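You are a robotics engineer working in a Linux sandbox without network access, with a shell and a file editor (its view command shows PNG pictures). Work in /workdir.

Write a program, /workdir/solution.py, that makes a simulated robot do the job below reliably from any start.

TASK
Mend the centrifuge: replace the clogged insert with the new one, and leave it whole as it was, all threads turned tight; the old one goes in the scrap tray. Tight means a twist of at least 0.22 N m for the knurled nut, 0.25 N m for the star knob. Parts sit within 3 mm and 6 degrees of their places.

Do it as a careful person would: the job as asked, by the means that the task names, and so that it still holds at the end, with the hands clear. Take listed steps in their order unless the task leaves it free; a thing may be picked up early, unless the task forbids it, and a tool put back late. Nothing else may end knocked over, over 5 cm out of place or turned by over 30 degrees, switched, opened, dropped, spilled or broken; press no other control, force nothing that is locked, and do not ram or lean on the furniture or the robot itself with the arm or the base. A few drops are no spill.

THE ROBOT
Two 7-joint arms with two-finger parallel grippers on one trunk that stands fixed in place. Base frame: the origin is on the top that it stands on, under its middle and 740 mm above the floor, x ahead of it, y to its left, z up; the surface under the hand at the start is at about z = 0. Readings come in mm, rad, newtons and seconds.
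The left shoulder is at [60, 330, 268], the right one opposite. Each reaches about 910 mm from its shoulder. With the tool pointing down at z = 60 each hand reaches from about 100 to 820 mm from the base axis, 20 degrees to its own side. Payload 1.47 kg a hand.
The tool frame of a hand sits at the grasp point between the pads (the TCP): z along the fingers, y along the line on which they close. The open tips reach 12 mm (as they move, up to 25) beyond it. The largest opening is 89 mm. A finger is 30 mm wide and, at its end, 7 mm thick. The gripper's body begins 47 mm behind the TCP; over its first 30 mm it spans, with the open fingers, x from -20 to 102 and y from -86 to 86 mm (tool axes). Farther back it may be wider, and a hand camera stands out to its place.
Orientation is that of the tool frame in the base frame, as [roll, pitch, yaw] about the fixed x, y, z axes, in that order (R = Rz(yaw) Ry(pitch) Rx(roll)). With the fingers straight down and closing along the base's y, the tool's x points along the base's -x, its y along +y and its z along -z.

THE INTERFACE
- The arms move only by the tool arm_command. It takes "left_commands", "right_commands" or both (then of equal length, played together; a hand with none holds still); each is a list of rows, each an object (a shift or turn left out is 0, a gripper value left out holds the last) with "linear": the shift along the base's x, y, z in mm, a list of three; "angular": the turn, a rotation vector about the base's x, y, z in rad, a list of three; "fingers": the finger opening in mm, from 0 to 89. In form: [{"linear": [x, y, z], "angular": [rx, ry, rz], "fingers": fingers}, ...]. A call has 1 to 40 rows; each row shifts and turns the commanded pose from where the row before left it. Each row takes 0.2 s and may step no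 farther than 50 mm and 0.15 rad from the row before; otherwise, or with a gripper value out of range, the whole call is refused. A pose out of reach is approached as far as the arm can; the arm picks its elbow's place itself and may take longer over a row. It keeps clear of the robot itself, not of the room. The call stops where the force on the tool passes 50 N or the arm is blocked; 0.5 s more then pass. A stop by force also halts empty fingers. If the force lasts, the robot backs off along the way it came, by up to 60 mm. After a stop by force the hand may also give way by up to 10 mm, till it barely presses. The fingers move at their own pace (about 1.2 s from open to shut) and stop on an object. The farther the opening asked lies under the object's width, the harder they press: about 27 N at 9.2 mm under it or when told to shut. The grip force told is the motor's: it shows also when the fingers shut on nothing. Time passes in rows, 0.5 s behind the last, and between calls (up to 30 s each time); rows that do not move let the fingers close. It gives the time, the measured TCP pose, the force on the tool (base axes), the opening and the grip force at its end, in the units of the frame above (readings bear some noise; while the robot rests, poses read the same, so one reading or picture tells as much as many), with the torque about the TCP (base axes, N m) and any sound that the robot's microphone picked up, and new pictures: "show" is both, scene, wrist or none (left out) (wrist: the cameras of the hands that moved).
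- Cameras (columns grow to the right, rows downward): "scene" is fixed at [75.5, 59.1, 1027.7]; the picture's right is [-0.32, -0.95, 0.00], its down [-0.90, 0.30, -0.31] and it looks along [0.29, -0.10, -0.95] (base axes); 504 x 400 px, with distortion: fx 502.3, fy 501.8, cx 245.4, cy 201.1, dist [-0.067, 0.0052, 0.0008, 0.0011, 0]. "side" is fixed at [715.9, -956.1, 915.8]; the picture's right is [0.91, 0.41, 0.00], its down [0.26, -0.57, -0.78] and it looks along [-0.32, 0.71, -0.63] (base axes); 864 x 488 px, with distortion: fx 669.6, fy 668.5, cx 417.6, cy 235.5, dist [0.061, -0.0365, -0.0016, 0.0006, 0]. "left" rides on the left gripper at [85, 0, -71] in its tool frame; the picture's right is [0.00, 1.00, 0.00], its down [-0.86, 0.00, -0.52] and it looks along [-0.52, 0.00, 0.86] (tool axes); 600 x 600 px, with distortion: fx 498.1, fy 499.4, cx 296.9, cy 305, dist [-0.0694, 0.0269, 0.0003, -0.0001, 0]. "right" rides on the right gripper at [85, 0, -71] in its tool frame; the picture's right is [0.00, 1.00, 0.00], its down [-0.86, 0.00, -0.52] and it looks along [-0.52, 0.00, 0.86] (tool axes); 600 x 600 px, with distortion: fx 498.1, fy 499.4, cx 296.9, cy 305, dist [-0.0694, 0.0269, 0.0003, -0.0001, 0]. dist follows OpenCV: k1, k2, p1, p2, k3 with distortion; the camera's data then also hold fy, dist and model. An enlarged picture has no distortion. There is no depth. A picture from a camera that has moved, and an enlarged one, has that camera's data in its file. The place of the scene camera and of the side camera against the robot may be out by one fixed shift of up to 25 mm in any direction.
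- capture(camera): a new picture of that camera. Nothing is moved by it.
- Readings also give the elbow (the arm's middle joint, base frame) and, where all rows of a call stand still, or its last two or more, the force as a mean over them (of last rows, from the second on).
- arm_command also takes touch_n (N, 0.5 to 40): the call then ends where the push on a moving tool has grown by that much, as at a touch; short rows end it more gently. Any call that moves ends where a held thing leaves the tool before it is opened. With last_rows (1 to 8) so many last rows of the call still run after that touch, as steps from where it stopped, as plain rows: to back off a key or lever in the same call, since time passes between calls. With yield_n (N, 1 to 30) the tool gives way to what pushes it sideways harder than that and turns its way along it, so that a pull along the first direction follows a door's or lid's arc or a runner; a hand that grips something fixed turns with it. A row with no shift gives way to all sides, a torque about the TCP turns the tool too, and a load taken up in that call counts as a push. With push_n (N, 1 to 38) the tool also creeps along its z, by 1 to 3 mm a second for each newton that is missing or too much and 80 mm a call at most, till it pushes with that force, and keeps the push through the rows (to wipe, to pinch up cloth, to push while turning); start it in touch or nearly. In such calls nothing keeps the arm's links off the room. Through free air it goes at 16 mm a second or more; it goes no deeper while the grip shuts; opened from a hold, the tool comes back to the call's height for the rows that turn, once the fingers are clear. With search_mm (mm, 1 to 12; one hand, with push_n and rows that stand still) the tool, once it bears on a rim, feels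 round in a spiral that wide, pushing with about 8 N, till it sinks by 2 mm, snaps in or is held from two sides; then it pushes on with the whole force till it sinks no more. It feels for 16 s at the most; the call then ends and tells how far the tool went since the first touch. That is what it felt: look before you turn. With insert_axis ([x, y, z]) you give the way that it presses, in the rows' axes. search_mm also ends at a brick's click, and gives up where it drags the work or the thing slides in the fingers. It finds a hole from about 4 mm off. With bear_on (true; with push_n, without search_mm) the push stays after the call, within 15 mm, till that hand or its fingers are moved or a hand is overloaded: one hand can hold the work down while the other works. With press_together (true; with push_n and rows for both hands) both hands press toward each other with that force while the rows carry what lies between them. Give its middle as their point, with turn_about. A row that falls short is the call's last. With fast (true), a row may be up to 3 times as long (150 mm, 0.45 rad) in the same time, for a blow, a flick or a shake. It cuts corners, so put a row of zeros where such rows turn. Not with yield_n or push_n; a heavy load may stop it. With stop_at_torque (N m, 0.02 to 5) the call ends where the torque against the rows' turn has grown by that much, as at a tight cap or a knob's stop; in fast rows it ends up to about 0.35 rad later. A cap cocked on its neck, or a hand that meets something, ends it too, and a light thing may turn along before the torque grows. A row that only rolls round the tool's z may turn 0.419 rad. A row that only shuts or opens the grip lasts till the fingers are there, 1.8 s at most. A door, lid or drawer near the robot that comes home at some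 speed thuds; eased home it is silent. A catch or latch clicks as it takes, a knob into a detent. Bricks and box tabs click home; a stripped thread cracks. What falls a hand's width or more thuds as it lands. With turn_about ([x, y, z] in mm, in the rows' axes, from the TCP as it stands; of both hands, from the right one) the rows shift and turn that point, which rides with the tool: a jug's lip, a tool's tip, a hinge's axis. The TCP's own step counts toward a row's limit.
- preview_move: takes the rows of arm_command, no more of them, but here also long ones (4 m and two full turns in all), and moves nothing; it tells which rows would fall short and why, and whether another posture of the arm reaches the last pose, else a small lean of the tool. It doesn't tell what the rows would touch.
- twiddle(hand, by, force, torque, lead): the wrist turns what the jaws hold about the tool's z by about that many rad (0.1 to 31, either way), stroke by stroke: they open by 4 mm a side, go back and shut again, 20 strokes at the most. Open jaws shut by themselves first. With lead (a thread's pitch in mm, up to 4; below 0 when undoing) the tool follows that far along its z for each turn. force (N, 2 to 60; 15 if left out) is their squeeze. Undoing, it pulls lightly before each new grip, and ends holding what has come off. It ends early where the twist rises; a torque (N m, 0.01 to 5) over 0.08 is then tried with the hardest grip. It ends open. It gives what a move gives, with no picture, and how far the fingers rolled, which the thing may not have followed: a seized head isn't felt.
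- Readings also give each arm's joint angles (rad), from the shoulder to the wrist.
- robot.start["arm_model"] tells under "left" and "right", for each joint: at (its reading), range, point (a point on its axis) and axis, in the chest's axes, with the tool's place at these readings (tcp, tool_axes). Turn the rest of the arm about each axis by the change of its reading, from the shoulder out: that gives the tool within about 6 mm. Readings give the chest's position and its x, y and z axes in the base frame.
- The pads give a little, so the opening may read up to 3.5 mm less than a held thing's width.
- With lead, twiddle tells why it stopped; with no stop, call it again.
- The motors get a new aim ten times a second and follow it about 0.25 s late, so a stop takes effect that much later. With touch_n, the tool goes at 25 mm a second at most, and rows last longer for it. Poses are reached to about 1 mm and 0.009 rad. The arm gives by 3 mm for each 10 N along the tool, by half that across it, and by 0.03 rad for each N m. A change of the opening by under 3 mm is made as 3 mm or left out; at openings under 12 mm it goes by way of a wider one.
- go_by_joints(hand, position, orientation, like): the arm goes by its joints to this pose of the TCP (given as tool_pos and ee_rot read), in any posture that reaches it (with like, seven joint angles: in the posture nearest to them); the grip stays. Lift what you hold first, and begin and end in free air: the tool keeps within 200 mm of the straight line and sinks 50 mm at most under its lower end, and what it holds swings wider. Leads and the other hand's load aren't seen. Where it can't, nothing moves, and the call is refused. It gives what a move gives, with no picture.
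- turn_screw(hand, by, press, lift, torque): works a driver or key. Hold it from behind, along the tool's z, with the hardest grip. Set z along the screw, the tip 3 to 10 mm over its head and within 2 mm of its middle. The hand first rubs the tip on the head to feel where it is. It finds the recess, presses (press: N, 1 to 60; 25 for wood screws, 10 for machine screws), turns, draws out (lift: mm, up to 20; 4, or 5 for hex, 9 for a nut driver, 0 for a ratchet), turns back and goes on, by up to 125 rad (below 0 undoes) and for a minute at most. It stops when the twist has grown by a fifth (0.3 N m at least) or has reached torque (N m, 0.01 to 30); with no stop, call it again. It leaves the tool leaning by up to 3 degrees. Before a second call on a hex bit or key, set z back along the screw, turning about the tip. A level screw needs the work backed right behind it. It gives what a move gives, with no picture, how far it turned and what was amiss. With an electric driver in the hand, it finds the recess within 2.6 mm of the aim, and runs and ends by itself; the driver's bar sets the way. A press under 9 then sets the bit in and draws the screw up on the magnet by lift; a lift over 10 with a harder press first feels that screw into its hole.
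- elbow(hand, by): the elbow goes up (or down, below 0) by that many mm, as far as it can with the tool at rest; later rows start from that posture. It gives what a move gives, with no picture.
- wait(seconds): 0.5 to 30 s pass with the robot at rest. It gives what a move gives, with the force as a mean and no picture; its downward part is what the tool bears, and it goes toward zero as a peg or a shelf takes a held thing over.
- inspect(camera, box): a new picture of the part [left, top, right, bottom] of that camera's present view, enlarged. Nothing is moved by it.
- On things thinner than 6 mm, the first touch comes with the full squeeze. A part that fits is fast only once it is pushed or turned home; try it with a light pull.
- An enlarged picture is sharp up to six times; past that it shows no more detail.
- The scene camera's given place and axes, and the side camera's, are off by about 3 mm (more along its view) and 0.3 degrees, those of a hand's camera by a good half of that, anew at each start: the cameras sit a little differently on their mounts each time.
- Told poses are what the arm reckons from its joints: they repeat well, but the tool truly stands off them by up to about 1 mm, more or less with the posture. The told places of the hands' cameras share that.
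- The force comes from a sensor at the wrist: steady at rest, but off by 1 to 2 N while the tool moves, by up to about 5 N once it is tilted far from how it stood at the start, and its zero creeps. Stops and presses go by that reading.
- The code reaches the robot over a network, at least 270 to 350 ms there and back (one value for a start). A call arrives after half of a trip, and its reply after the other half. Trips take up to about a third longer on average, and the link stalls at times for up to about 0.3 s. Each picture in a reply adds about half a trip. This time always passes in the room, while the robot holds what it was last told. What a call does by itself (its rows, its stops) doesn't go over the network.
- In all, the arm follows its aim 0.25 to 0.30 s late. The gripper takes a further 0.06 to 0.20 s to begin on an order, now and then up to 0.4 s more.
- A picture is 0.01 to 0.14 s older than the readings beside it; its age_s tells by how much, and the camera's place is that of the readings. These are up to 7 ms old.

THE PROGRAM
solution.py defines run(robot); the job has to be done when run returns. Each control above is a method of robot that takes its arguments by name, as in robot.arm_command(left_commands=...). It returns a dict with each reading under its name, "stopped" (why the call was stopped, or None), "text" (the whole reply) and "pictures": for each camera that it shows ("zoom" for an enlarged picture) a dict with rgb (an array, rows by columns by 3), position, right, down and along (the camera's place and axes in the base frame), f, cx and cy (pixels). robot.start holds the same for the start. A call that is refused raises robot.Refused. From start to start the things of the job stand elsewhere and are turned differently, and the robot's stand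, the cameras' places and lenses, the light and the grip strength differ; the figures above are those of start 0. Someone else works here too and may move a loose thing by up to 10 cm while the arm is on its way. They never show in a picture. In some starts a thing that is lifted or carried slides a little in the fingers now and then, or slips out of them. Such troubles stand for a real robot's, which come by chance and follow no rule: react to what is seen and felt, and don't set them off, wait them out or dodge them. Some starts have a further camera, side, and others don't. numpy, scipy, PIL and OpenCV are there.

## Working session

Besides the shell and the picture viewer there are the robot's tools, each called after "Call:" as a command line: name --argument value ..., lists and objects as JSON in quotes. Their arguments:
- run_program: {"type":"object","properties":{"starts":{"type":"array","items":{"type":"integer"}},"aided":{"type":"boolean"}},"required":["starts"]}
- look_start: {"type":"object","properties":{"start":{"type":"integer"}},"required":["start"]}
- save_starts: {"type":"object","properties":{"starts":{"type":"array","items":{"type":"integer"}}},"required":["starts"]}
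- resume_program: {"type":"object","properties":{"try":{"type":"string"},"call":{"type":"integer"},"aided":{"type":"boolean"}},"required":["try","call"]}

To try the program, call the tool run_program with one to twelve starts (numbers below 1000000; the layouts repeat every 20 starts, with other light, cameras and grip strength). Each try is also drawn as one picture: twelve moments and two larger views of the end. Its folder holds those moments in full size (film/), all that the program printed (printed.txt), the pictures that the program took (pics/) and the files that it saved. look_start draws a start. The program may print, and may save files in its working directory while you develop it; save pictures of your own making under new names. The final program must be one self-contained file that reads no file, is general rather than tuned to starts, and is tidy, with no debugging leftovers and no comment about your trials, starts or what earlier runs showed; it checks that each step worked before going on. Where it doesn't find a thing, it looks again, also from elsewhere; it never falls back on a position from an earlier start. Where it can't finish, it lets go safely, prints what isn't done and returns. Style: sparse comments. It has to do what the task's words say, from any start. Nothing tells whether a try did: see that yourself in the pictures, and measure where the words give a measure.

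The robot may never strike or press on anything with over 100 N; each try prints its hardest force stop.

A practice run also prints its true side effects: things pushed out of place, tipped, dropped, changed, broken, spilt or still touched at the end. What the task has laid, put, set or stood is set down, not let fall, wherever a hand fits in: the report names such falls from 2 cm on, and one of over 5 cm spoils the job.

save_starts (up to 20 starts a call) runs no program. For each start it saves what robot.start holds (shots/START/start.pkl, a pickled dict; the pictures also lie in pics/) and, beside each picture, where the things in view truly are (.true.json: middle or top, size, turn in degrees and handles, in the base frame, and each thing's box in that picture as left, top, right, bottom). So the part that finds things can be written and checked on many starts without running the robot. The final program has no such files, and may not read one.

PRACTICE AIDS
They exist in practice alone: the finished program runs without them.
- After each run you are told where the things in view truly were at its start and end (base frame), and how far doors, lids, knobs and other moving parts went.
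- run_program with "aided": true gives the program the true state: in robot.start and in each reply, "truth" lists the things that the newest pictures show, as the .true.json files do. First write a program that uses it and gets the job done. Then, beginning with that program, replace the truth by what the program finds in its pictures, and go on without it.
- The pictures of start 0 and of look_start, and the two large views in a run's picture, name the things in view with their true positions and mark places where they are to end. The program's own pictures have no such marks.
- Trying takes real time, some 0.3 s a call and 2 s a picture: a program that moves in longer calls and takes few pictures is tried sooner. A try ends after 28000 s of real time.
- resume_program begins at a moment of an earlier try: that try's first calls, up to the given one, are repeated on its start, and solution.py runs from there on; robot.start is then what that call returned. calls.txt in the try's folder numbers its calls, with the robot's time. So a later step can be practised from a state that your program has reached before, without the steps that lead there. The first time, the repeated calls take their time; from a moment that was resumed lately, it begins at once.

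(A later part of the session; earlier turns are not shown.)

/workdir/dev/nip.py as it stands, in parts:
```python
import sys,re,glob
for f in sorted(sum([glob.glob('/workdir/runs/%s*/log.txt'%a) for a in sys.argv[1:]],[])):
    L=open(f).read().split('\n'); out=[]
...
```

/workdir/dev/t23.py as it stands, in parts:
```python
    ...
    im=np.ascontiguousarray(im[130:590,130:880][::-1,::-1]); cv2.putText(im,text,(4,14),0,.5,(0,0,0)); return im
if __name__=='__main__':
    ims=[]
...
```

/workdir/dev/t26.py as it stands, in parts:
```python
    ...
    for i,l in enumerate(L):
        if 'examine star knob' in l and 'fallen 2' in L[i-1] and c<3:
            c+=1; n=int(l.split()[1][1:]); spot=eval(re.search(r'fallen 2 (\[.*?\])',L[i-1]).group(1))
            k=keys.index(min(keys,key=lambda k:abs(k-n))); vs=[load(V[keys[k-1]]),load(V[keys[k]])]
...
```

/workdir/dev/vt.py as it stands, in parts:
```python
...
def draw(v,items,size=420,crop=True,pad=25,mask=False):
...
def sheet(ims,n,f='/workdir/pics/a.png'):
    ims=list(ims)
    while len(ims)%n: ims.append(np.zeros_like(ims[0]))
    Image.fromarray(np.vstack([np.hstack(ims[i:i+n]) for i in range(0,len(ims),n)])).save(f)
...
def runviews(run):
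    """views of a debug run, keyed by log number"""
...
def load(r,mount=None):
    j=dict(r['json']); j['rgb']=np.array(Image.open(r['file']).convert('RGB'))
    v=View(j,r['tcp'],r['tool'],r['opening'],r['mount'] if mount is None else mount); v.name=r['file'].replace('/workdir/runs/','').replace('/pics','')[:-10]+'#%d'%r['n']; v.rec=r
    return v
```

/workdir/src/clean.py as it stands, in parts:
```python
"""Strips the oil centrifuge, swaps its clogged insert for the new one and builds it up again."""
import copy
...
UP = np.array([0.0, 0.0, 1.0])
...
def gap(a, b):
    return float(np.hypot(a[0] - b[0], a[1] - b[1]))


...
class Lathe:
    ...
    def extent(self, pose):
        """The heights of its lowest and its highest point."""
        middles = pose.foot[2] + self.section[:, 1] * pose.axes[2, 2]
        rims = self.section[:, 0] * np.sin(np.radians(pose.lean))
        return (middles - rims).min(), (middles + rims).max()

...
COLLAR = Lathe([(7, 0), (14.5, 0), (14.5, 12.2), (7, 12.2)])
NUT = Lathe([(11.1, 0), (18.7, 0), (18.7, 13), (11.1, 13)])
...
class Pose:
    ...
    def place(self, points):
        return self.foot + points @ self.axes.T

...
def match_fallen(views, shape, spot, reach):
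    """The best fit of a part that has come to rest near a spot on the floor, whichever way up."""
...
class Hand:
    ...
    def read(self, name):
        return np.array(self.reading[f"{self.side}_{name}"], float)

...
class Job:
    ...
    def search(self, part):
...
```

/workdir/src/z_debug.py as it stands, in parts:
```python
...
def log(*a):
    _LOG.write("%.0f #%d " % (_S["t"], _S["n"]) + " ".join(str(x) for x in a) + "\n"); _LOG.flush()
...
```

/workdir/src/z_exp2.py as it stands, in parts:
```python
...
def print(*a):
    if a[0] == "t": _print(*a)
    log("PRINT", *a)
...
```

```bash
cd /workdir/runs; grep -h "YAW.*final" 024*/log.txt | cut -d' ' -f4- | sort | uniq -c | tr '\n' ';'; for s in 0 1 2 4 5 6 7 8 9 10 14 18; do echo; echo == $s; grep "DROP .*off\|TELL\|FAILED\|PRINT\|DONE" 024_start$s/log.txt | grep -v "PRINT DROP\|PRINT Trace" | sed 's/; looking again//;s/TELL //;s/\.0\b//g;s/PRINT/!/' | awk '{k=$3 $4 $5 $6 $7 $8; c[k]++; if (c[k]<3) print}' | cut -c1-125 | grep -v " put .* l0 .*, 0)" | head -34; done
```

```text
     23 knurled nut final -100.0;      1 knurled nut final -101.0;      2 star knob final -106.0;     16 star knob final -107.0;      7 star knob final -108.0;      2 star knob final -109.0;      1 star knob final -110.0;      3 star knob final -111.0;      2 star knob final -112.0;      1 star knob final -113.0;      1 star knob final -114.0;      1 star knob final -115.0;
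== 0
352 #208 DROP star knob off 5.5 z 205
370 #218 spindle star knob est [379, -52, 194] l39 s0.20 true ([166, 243, 11], 0)
407 #236 found star knob est [165, 244, 11] l0 s0.83 true ([166, 243, 11], 0)
415 #240 DONE star knob
442 #252 DROP outer cover off 3.1 z 81
456 #262 spindle outer cover est [369, -50, 133] l6 s0.90 true ([369, -50, 133], 6)
456 #262 found outer cover est [369, -50, 133] l6 s0.90 true ([369, -50, 133], 6)
503 #285 DONE outer cover
522 #297 DROP thrust collar off 7 z 199
537 #307 spindle thrust collar est [370, -50, 140] l0 s0.30 true None
704 #412 found thrust collar est [59, 271, 15] l102 s0.65 true None
716 #416 ! there is no way to the thrust collar
878 #520 FAILED thrust collar the thrust collar is lost
1158 #703 DROP knurled nut off 4.6 z 202
1176 #713 spindle knurled nut est [370, -50, 137] l0 s0.63 true ([370, -50, 138], 0)
1339 #810 found knurled nut est [370, -50, 137] l0 s0.63 true None
1389 #834 DONE knurled nut
1413 #846 DROP rotor cover off 5.1 z 140
1427 #856 spindle rotor cover est [370, -52, 104] l6 s0.69 true ([370, -52, 105], 5)
1427 #856 found rotor cover est [370, -52, 104] l6 s0.69 true ([370, -52, 105], 5)
1479 #880 DONE rotor cover
1507 #893 DROP separator cone off 13 z 189
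1525 #903 spindle separator cone est [381, -54, 128] l23 s0.34 true None
1546 #915 found separator cone est [341, 120, 29] l173 s0.97 true ([393, 77, 11], 180)
1554 #919 ! there is no way to the separator cone
1572 #932 found separator cone est [341, 120, 30] l174 s0.96 true ([393, 77, 11], 180)
1598 #949 found separator cone est [342, 119, 40] l24 s0.91 true ([393, 77, 11], 180)
1623 #966 found separator cone est [342, 120, 31] l169 s0.95 true ([393, 77, 11], 180)
1650 #983 found separator cone est [394, 77, 12] l178 s0.99 true ([393, 77, 11], 180)
1673 #999 found new insert est [341, 121, 27] l0 s0.98 true ([340, 121, 27], 0)
1696 #1010 ! the separator cone slipped out of the fingers
1717 #1024 found separator cone est [386, 111, 12] l175 s0.99 true ([386, 110, 11], 180)
1742 #1041 found separator cone est [386, 110, 12] l175 s0.99 true ([386, 110, 11], 180)
    try: self.persist(step, part); log("DONE", part.name)

== 1
373 #209 DROP star knob off 7 z 206
392 #219 spindle star knob est [379, 48, 194] l38 s0.23 true ([498, 86, 11], 180)
418 #232 found star knob est [498, 86, 12] l177 s0.77 true ([498, 86, 11], 180)
479 #252 put star knob est [236, -138, 22] l89 s0.81 true ([237, -138, 21], 90)
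540 #272 DONE star knob
568 #284 DROP outer cover off 8.3 z 88
594 #296 spindle outer cover est [370, 49, 133] l7 s0.91 true ([370, 50, 133], 7)
594 #296 found outer cover est [370, 49, 133] l7 s0.91 true ([370, 50, 133], 7)
639 #316 ! the outer cover is not where it was
662 #330 found outer cover est [554, -103, 70] l0 s0.94 true ([554, -102, 71], 0)
669 #334 DONE outer cover
689 #345 DROP thrust collar off 3.7 z 194
704 #355 spindle thrust collar est [372, 50, 141] l0 s0.39 true None
920 #489 found thrust collar est [443, -763, 27] l94 s0.73 true None
926 #493 ! there is no way to the thrust collar
1157 #637 found thrust collar est [621, -555, 15] l89 s0.62 true ([608, -542, 15], 90)
1164 #641 ! there is no way to the thrust collar
1284 #718 found thrust collar est [634, -556, 15] l91 s0.70 true ([608, -542, 15], 90)
1507 #857 found thrust collar est [584, -556, 15] l91 s0.64 true None
1703 #973 found thrust collar est [592, -555, 15] l93 s0.58 true ([608, -542, 15], 90)
    try: self.persist(step, part); log("DONE", part.name)
1756 #1001 ! rt, self.hand.load]), part.shape
1756 #1001 ! t 1755.8

== 2
426 #237 DROP star knob off 7.3 z 205
444 #247 spindle star knob est [334, 113, 194] l43 s0.27 true ([652, 144, 11], 180)
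468 #260 found star knob est [654, 146, 11] l178 s0.86 true ([652, 144, 11], 180)
522 #280 put star knob est [464, -97, 24] l91 s0.45 true ([461, -113, 22], 90)
561 #297 DONE star knob
589 #308 DROP outer cover off 12.8 z 87
603 #318 spindle outer cover est [317, 104, 135] l9 s0.31 true ([304, 104, 126], 19)
729 #383 FAILED outer cover the outer cover is lost
729 #383 ! The centrifuge is mended.
729 #383 ! t 729.2

== 4
381 #227 DROP star knob off 12.2 z 195
398 #237 spindle star knob est [380, 163, 192] l37 s0.20 true ([245, -83, 21], 90)
543 #293 FAILED star knob the star knob is lost
543 #293 ! The centrifuge is mended.
543 #293 ! t 542.6

== 5
358 #213 DROP star knob off 11.5 z 208
376 #223 spindle star knob est [385, 55, 196] l8 s0.20 true ([464, 253, 11], 180)
401 #236 found star knob est [465, 255, 10] l177 s0.86 true ([464, 253, 11], 180)
453 #256 ! the star knob is not where it was
480 #271 found star knob est [486, -152, 11] l177 s0.75 true ([485, -154, 11], 180)
520 #289 ! the star knob has swung in the fingers
544 #300 ! something is under the star knob
572 #311 ! something is under the star knob
732 #362 put star knob est [439, -129, 21] l89 s0.77 true ([439, -130, 21], 90)
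758 #373 ! the right arm did not arrive
759 #374 ! the star knob slipped out of the fingers
759 #374 FAILED star knob the star knob slipped out of the fingers
788 #387 DROP outer cover off 3.2 z 70
803 #398 spindle outer cover est [371, 51, 98] l0 s0.89 true ([370, 51, 99], 0)
803 #398 found outer cover est [371, 51, 98] l0 s0.89 true ([370, 51, 99], 0)
844 #420 DONE outer cover
863 #431 DROP thrust collar off 1.6 z 195
877 #441 spindle thrust collar est [371, 51, 140] l0 s0.62 true ([370, 51, 141], 0)
1009 #522 found thrust collar est [448, -761, 26] l86 s0.75 true None
1015 #526 ! there is no way to the thrust collar
1142 #600 found thrust collar est [511, -955, 22] l20 s0.61 true None
1148 #604 ! there is no way to the thrust collar
1165 #617 found thrust collar est [511, -954, 24] l26 s0.67 true None
1322 #710 found thrust collar est [449, -761, 26] l86 s0.75 true None
1480 #804 found thrust collar est [448, -763, 25] l91 s0.66 true None
1502 #821 found thrust collar est [449, -761, 23] l84 s0.68 true None
1670 #924 found thrust collar est [452, -763, 17] l100 s0.71 true None
    try: self.persist(step, part); log("DONE", part.name)
1756 #980 ! nd.load])
1756 #980 ! t 1756.2

== 6
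367 #220 DROP star knob off 11.7 z 190
385 #230 spindle star knob est [328, 109, 194] l40 s0.20 true ([197, 61, 11], 0)
412 #244 found star knob est [197, 61, 11] l0 s0.93 true ([197, 61, 11], 0)
421 #248 DONE star knob
446 #260 DROP outer cover off 11.6 z 85
460 #270 spindle outer cover est [321, 103, 133] l9 s0.89 true ([321, 103, 133], 9)
460 #270 found outer cover est [321, 103, 133] l9 s0.89 true ([321, 103, 133], 9)
505 #292 DONE outer cover
525 #304 DROP thrust collar off 2.5 z 194
539 #314 spindle thrust collar est [320, 100, 141] l0 s0.60 true ([320, 100, 141], 0)
732 #443 found thrust collar est [320, 100, 141] l0 s0.60 true None
772 #463 DONE thrust collar
1046 #648 DROP knurled nut off 7.9 z 203
1064 #658 spindle knurled nut est [320, 100, 137] l0 s0.66 true ([320, 100, 138], 0)
1064 #658 found knurled nut est [320, 100, 137] l0 s0.66 true ([320, 100, 138], 0)
1115 #681 DONE knurled nut
1140 #693 DROP rotor cover off 10.3 z 126
1154 #703 spindle rotor cover est [320, 102, 153] l22 s0.85 true ([320, 102, 153], 22)
1154 #703 found rotor cover est [320, 102, 153] l22 s0.85 true ([320, 102, 153], 22)
1165 #707 ! there is no way to the rotor cover
1180 #716 spindle rotor cover est [320, 102, 153] l22 s0.85 true ([320, 102, 153], 22)
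1180 #716 found rotor cover est [320, 102, 153] l22 s0.85 true ([320, 102, 153], 22)
1193 #721 ! there is no way to the rotor cover
1387 #817 FAILED rotor cover there is no way to the rotor cover
1387 #817 ! The centrifuge is mended.
1387 #817 ! t 1387.1

== 7
396 #221 DROP star knob off 7.4 z 200
415 #231 spindle star knob est [329, -49, 194] l36 s0.22 true ([248, -271, 11], 0)
439 #244 found star knob est [247, -272, 13] l9 s0.87 true ([248, -271, 11], 0)
481 #267 DONE star knob
506 #279 DROP outer cover off 8.9 z 84
521 #289 spindle outer cover est [321, -48, 133] l8 s0.90 true ([321, -48, 133], 8)
521 #289 found outer cover est [321, -48, 133] l8 s0.90 true ([321, -48, 133], 8)
571 #312 DONE outer cover
590 #323 DROP thrust collar off 4.1 z 194
605 #333 spindle thrust collar est [321, -49, 140] l0 s0.31 true None
624 #345 found thrust collar est [324, 72, 6] l0 s0.99 true ([324, 72, 6], 0)
630 #349 DONE thrust collar
924 #535 DROP knurled nut off 3.9 z 202
942 #545 spindle knurled nut est [320, -50, 137] l0 s0.64 true ([320, -50, 138], 0)
1114 #648 found knurled nut est [295, -354, 21] l86 s0.65 true None
1140 #660 ! the fingers missed the knurled nut
1333 #776 found knurled nut est [287, -372, 21] l92 s0.62 true None
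1339 #780 ! there is no way to the knurled nut
1492 #867 found knurled nut est [286, -374, 27] l87 s0.63 true None
1507 #875 ! the knurled nut is not where it was
1692 #987 found knurled nut est [287, -374, 28] l86 s0.63 true None
1709 #995 ! the knurled nut is not where it was
    try: self.persist(step, part); log("DONE", part.name)
1752 #1015 ! nd.load])
1752 #1015 ! t 1751.8

== 8
388 #226 DROP star knob off 5.5 z 190
406 #236 spindle star knob est [380, -102, 195] l37 s0.21 true ([354, 189, 11], 180)
430 #248 found star knob est [354, 189, 11] l179 s0.87 true ([354, 189, 11], 180)
465 #263 ! the star knob slipped out of the fingers
497 #280 found star knob est [359, 120, 11] l179 s0.88 true ([358, 119, 11], 180)
525 #293 ! the star knob has swung in the fingers
554 #303 ! something is under the star knob
578 #315 ! something is under the star knob
665 #344 ! the star knob slipped out of the fingers
710 #366 found star knob est [26, -73, 13] l175 s0.76 true ([25, -72, 11], 180)
719 #370 ! there is no way to the star knob
741 #383 found star knob est [26, -72, 12] l177 s0.80 true ([25, -72, 11], 180)
750 #387 ! there is no way to the star knob
750 #387 FAILED star knob there is no way to the star knob
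780 #400 DROP outer cover off 10.3 z 72
795 #410 spindle outer cover est [370, -97, 133] l9 s0.92 true ([369, -97, 133], 9)
795 #410 found outer cover est [370, -97, 133] l9 s0.92 true ([369, -97, 133], 9)
841 #432 ! the outer cover is not where it was
863 #446 found outer cover est [558, -226, 70] l0 s0.93 true ([557, -226, 71], 0)
870 #450 DONE outer cover
891 #462 DROP thrust collar off 5.4 z 198
906 #472 spindle thrust collar est [372, -99, 140] l0 s0.37 true ([208, -115, 6], 180)
924 #484 found thrust collar est [208, -116, 6] l0 s0.99 true ([208, -115, 6], 180)
931 #488 DONE thrust collar
1220 #673 DROP knurled nut off 2 z 204
1238 #683 spindle knurled nut est [371, -100, 137] l0 s0.63 true ([370, -100, 138], 0)
1380 #764 found knurled nut est [249, -359, 19] l94 s0.64 true None
1556 #868 found knurled nut est [256, -358, 19] l93 s0.62 true None
1688 #939 FAILED knurled nut the knurled nut is lost
1706 #947 ! the rotor cover does not come off
1720 #957 spindle rotor cover est [370, -99, 79] l0 s0.55 true ([370, -100, 80], 0)
    try: self.persist(step, part); log("DONE", part.name)
1752 #972 ! rt, self.hand.load]), part.shape
1752 #972 ! t 1752.5

== 9
366 #212 DROP star knob off 3.7 z 193
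384 #222 spindle star knob est [379, 1, 193] l37 s0.20 true ([469, -232, 21], 90)
487 #271 found star knob est [469, -231, 22] l90 s0.65 true ([469, -232, 21], 90)
528 #291 DONE star knob
559 #304 DROP outer cover off 9.4 z 74
573 #314 spindle outer cover est [371, 2, 133] l8 s0.90 true ([371, 2, 133], 8)
573 #314 found outer cover est [371, 2, 133] l8 s0.90 true ([371, 2, 133], 8)
623 #338 DONE outer cover
642 #349 DROP thrust collar off 6.2 z 193
656 #359 spindle thrust collar est [372, 1, 142] l0 s0.36 true ([573, -65, 6], 0)
676 #372 found thrust collar est [574, -64, 6] l0 s0.92 true ([573, -65, 6], 0)
682 #376 DONE thrust collar
975 #566 DROP knurled nut off 8.8 z 209
993 #576 spindle knurled nut est [372, 1, 127] l0 s0.53 true None
1131 #655 found knurled nut est [332, -395, 21] l94 s0.56 true None
1137 #659 ! there is no way to the knurled nut
1327 #778 found knurled nut est [444, -815, 22] l90 s0.58 true None
1333 #782 ! there is no way to the knurled nut
1509 #887 found knurled nut est [294, -226, 19] l94 s0.63 true None
1697 #1002 found knurled nut est [388, -286, 28] l93 s0.58 true None
    try: self.persist(step, part); log("DONE", part.name)
1753 #1033 ! nd.load])
1753 #1033 ! t 1752.6

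== 10
362 #215 DROP star knob off 9.8 z 207
380 #225 spindle star knob est [381, 157, 195] l27 s0.20 true ([292, 205, 11], 0)
405 #237 found star knob est [292, 206, 11] l0 s0.96 true ([292, 205, 11], 0)
438 #254 ! the star knob slipped out of the fingers
465 #269 found star knob est [407, 27, 11] l0 s0.89 true ([406, 26, 11], 0)
474 #273 DONE star knob
501 #286 DROP outer cover off 11.3 z 74
515 #296 spindle outer cover est [368, 147, 134] l9 s0.89 true ([368, 147, 133], 10)
515 #296 found outer cover est [368, 147, 134] l9 s0.89 true ([368, 147, 133], 10)
563 #319 DONE outer cover
586 #332 DROP thrust collar off 4.6 z 197
600 #342 spindle thrust collar est [371, 150, 140] l0 s0.30 true ([327, 41, 6], 0)
622 #355 found thrust collar est [328, 41, 6] l0 s0.99 true ([327, 41, 6], 0)
630 #360 DONE thrust collar
920 #548 DROP knurled nut off 5.9 z 191
938 #558 spindle knurled nut est [370, 151, 137] l0 s0.63 true ([370, 150, 138], 0)
1072 #637 found knurled nut est [370, 151, 137] l0 s0.63 true None
1116 #655 ! the knurled nut slipped out of the fingers
1140 #670 found knurled nut est [181, 149, 6] l0 s0.99 true ([180, 148, 7], 0)
1146 #674 DONE knurled nut
1174 #688 DROP rotor cover off 11.9 z 128
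1189 #698 spindle rotor cover est [375, 153, 158] l23 s0.51 true ([371, 150, 153], 23)
1310 #761 FAILED rotor cover the rotor cover is lost
1310 #761 ! The centrifuge is mended.
1310 #761 ! t 1309.5

== 14
372 #217 DROP star knob off 2.7 z 198
390 #227 spindle star knob est [336, 4, 195] l9 s0.24 true ([321, 332, 11], 0)
443 #252 found star knob est [323, 330, 11] l0 s0.90 true ([321, 332, 11], 0)
469 #268 found new insert est [382, 173, 27] l0 s0.97 true ([381, 174, 27], 0)
469 #268 DONE star knob
499 #279 DROP outer cover off 9.1 z 73
513 #289 spindle outer cover est [320, 1, 133] l8 s0.90 true ([319, 2, 133], 8)
513 #289 found outer cover est [320, 1, 133] l8 s0.90 true ([319, 2, 133], 8)
563 #313 DONE outer cover
584 #324 DROP thrust collar off 7.1 z 203
599 #334 spindle thrust collar est [322, -0, 141] l0 s0.31 true ([249, 17, 10], 16)
620 #347 found thrust collar est [249, 16, 8] l9 s0.93 true ([249, 17, 10], 16)
660 #368 DONE thrust collar
945 #552 DROP knurled nut off 8.7 z 204
963 #562 spindle knurled nut est [323, -0, 127] l0 s0.54 true None
1099 #641 FAILED knurled nut the knurled nut is lost
1099 #641 ! The centrifuge is mended.
1099 #641 ! t 1099.3

== 18
383 #222 DROP star knob off 9.5 z 203
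401 #232 spindle star knob est [330, 101, 194] l40 s0.22 true ([129, 7, 21], 90)
443 #251 found star knob est [129, 8, 24] l93 s0.74 true ([129, 7, 21], 90)
452 #255 ! there is no way to the star knob
459 #260 ! no view of the table can be reached
470 #265 ! no view of the table can be reached
532 #292 found star knob est [129, 8, 22] l94 s0.75 true ([129, 7, 21], 90)
539 #296 ! there is no way to the star knob
593 #323 found star knob est [129, 7, 22] l93 s0.74 true ([129, 7, 21], 90)
601 #327 FAILED star knob there is no way to the star knob
629 #339 DROP outer cover off 7.8 z 88
643 #349 spindle outer cover est [321, 100, 133] l8 s0.90 true ([321, 100, 133], 7)
643 #349 found outer cover est [321, 100, 133] l8 s0.90 true ([321, 100, 133], 7)
694 #370 DONE outer cover
715 #382 DROP thrust collar off 7.1 z 203
730 #392 spindle thrust collar est [321, 100, 141] l0 s0.33 true ([429, 90, 15], 55)
954 #537 found thrust collar est [428, 90, 6] l0 s0.64 true None
1183 #686 found thrust collar est [394, -712, 27] l88 s0.75 true None
1240 #724 found thrust collar est [429, 90, 14] l47 s0.74 true ([429, 90, 15], 55)
1265 #741 found thrust collar est [429, 91, 11] l7 s0.73 true ([429, 90, 15], 55)
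1292 #758 found thrust collar est [429, 90, 13] l7 s0.72 true ([429, 90, 15], 55)
1370 #809 found thrust collar est [430, 90, 13] l49 s0.71 true ([429, 90, 15], 55)
1402 #830 FAILED thrust collar there is no way to the thrust collar
1686 #1011 DROP knurled nut off 5.4 z 195
1705 #1021 spindle knurled nut est [320, 100, 137] l0 s0.65 true ([320, 100, 138], 0)
    try: self.persist(step, part); log("DONE", part.name)
1751 #1049 ! , line 1269, in leads
1751 #1049 ! t 1750.8
```

```bash
cd /workdir/dev && cat > cases2.py <<'EOF'
from vt import *
import re
SH={'star knob':'KNOB','outer cover':'COVER','thrust collar':'COLLAR','knurled nut':'NUT','rotor cover':'BOWL','separator cone':'CONE','clogged insert':'INSERT','new insert':'INSERT'}
def examines(pats):
    out=[]
    for f in sorted(sum([glob.glob('/workdir/runs/%s*/log.txt'%a) for a in pats],[])):
        run=f.split('/')[-2]; L=open(f).read().split('\n'); d,V=runviews(run); keys=sorted(V)
        for i,l in enumerate(L):
            m=re.search(r'< examine (\D+) \[',l)
            if m and 'fallen 2' in L[i-1]:
                n=int(l.split()[1][1:]); spot=np.array(eval(re.search(r'fallen 2 (\[.*?\])',L[i-1]).group(1)))
                k=keys.index(min(keys,key=lambda k:abs(k-n))); recs=[V[keys[k-1]],V[keys[k]]]
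                t=recs[0]['truth'].get(m.group(1)) or recs[1]['truth'].get(m.group(1))
                out.append(dict(run=run,n=n,name=m.group(1),shape=SH[m.group(1)],spot=spot,recs=recs,truth=t))
    return out
def fit(c):
    vs=[load(r) for r in c['recs']]; p=match_fallen(vs,globals()[c['shape']],c['spot'],15); return p
if __name__=='__main__':
    from multiprocessing import Pool
    C=examines(['022','024']); seen=set(); D=[]
    for c in C:
        key=(c['run'],c['name'],*(c['spot'][:2]//25))
        if key not in seen: seen.add(key); D.append(c)
    print(len(C),len(D))
    for c,p in zip(D,Pool(2).map(fit,D,4)): c['fit']=p
    pickle.dump(D,open('cases2.pkl','wb'))
EOF
time python3 cases2.py && cat > t29.py <<'EOF'
from vt import *
D=pickle.load(open('cases2.pkl','rb'))
for c in D:
    s=globals()[c['shape']]; p=c['fit']; t=c['truth']; mid=p.place(s.height/2*UP)
    c['near']=bool(t) and gap(t['centre'],c['spot'])<40
    c['ok']=bool(t) and np.linalg.norm(mid-t['centre'])<7 and (abs(p.lean-t['tilt'])<15 or s in (NUT,COLLAR) and abs(180-p.lean-t['tilt'])<15)
    c['float']=s.extent(p)[0]
for sh in ('KNOB','COVER','COLLAR','NUT','BOWL','CONE','INSERT'):
    for lab,f in (('ok',lambda c:c['ok']),('near-wrong',lambda c:c['near'] and not c['ok']),('false',lambda c:not c['near'] and c['fit'].support>0.5)):
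        print(sh,lab,' '.join('%.2f/l%.0f/%+.0f'%(c['fit'].support,c['fit'].lean,c['float']) for c in sorted(D,key=lambda c:-c['fit'].support) if c['shape']==sh and f(c) and not (c['ok'] and c['fit'].support>0.85)))
sel=[c for c in D if c['near'] and not c['ok']][:12]+[c for c in D if c['ok'] and c['fit'].support<0.75][:12]
sheet([draw(load(c['recs'][0]),[(globals()[c['shape']],c['fit'])],230,pad=40) for c in sel],6)
for c in sel: print(c['run'],c['n'],c['name'],c['truth']['centre'],c['truth']['tilt'],'%.2f'%c['fit'].support)
pickle.dump(D,open('cases2.pkl','wb'))
EOF
python3 t29.py
```

```text
522 254
KNOB ok 0.85/l4/-1 0.83/l178/-0 0.83/l179/-2 0.83/l4/+1 0.83/l5/+0 0.82/l3/-1 0.81/l178/-1 0.80/l179/-0 0.78/l178/+0 0.78/l170/-2 0.78/l90/+1 0.76/l177/-0 0.75/l178/-2 0.75/l177/-1 0.74/l177/-0 0.73/l93/+1 0.67/l90/-0
KNOB near-wrong 
KNOB false 0.84/l3/-0
COVER ok 0.83/l179/+0
COVER near-wrong 0.84/l178/-2 0.84/l176/-0 0.82/l179/-2 0.78/l177/-2
COVER false 
COLLAR ok 0.74/l93/-1
COLLAR near-wrong 0.65/l91/+0 0.65/l89/+0 0.63/l2/+3 0.63/l88/+0
COLLAR false 0.77/l86/+11 0.73/l89/+12 0.70/l94/+12 0.68/l22/+18 0.63/l89/+9 0.63/l102/+0 0.62/l20/+11 0.62/l95/+14 0.62/l81/+0 0.61/l104/+0 0.59/l16/+12 0.59/l90/+1 0.57/l88/+1 0.57/l89/+3 0.56/l88/+4 0.56/l89/+0 0.55/l97/-2 0.54/l87/+5 0.53/l87/+4 0.53/l83/+2 0.53/l89/+4 0.52/l90/-1 0.51/l86/+4 0.51/l6/+0 0.51/l6/-1
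NUT ok 0.79/l13/+0
NUT near-wrong 0.42/l90/+0
NUT false 0.65/l86/+3 0.65/l86/+3 0.64/l80/+0 0.63/l96/+7 0.60/l88/+6 0.60/l93/-0 0.60/l89/+0 0.59/l96/+2 0.58/l90/-1 0.58/l88/+3 0.57/l92/+1 0.57/l93/+0 0.57/l90/+0 0.56/l77/-0 0.56/l88/+3 0.56/l91/-2 0.55/l82/+2 0.55/l88/+0 0.54/l103/+0 0.54/l88/+3 0.54/l94/-0 0.53/l89/+2 0.53/l88/+0 0.52/l89/+1 0.51/l91/+6 0.50/l91/+5
BOWL ok 0.82/l1/+0 0.81/l90/+0 0.80/l91/-0 0.72/l90/-1 0.71/l91/-0
BOWL near-wrong 0.57/l23/+11 0.41/l132/+3 0.34/l90/+0 0.34/l128/+2 0.32/l127/+9
BOWL false 0.79/l91/-1
CONE ok 0.78/l125/+0 0.70/l124/-2
CONE near-wrong 
CONE false 0.96/l171/+19 0.96/l176/+1 0.95/l169/+19
INSERT ok 
INSERT near-wrong 
INSERT false 
022_start10 355 rotor cover [146.0, -253.0, 71.0] 11 0.57
022_start2 496 rotor cover [555.0, -405.0, 42.0] 180 0.41
022_start3 650 rotor cover [686.0, 82.0, 42.0] 0 0.34
022_start4 129 outer cover [159.0, -79.0, 98.0] 7 0.84
022_start4 146 outer cover [159.0, -79.0, 98.0] 7 0.82
022_start4 251 outer cover [159.0, -79.0, 98.0] 7 0.78
022_start4 480 outer cover [133.0, -97.0, 98.0] 8 0.84
022_start9 470 rotor cover [486.0, 65.0, 36.0] 90 0.32
022_start9 541 rotor cover [486.0, 65.0, 36.0] 90 0.34
024_start1 439 thrust collar [608.0, -542.0, 15.0] 90 0.65
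024_start1 588 thrust collar [608.0, -542.0, 15.0] 90 0.65
024_start1 792 thrust collar [608.0, -542.0, 15.0] 90 0.63
022_start0 668 rotor cover [773.0, -333.0, 37.0] 90 0.72
022_start0 742 rotor cover [773.0, -333.0, 37.0] 90 0.71
022_start1 161 thrust collar [239.0, -275.0, 15.0] 90 0.74
022_start12 111 star knob [344.0, -486.0, 11.0] 180 0.75
022_start4 700 separator cone [500.0, 31.0, 18.0] 125 0.70
024_start18 251 star knob [129.0, 7.0, 21.0] 90 0.73
024_start5 271 star knob [485.0, -154.0, 11.0] 180 0.75
024_start8 366 star knob [25.0, -72.0, 11.0] 180 0.74
024_start9 271 star knob [469.0, -232.0, 21.0] 90 0.67
real	3m24.382s
user	6m27.994s
sys	0m6.514s
```

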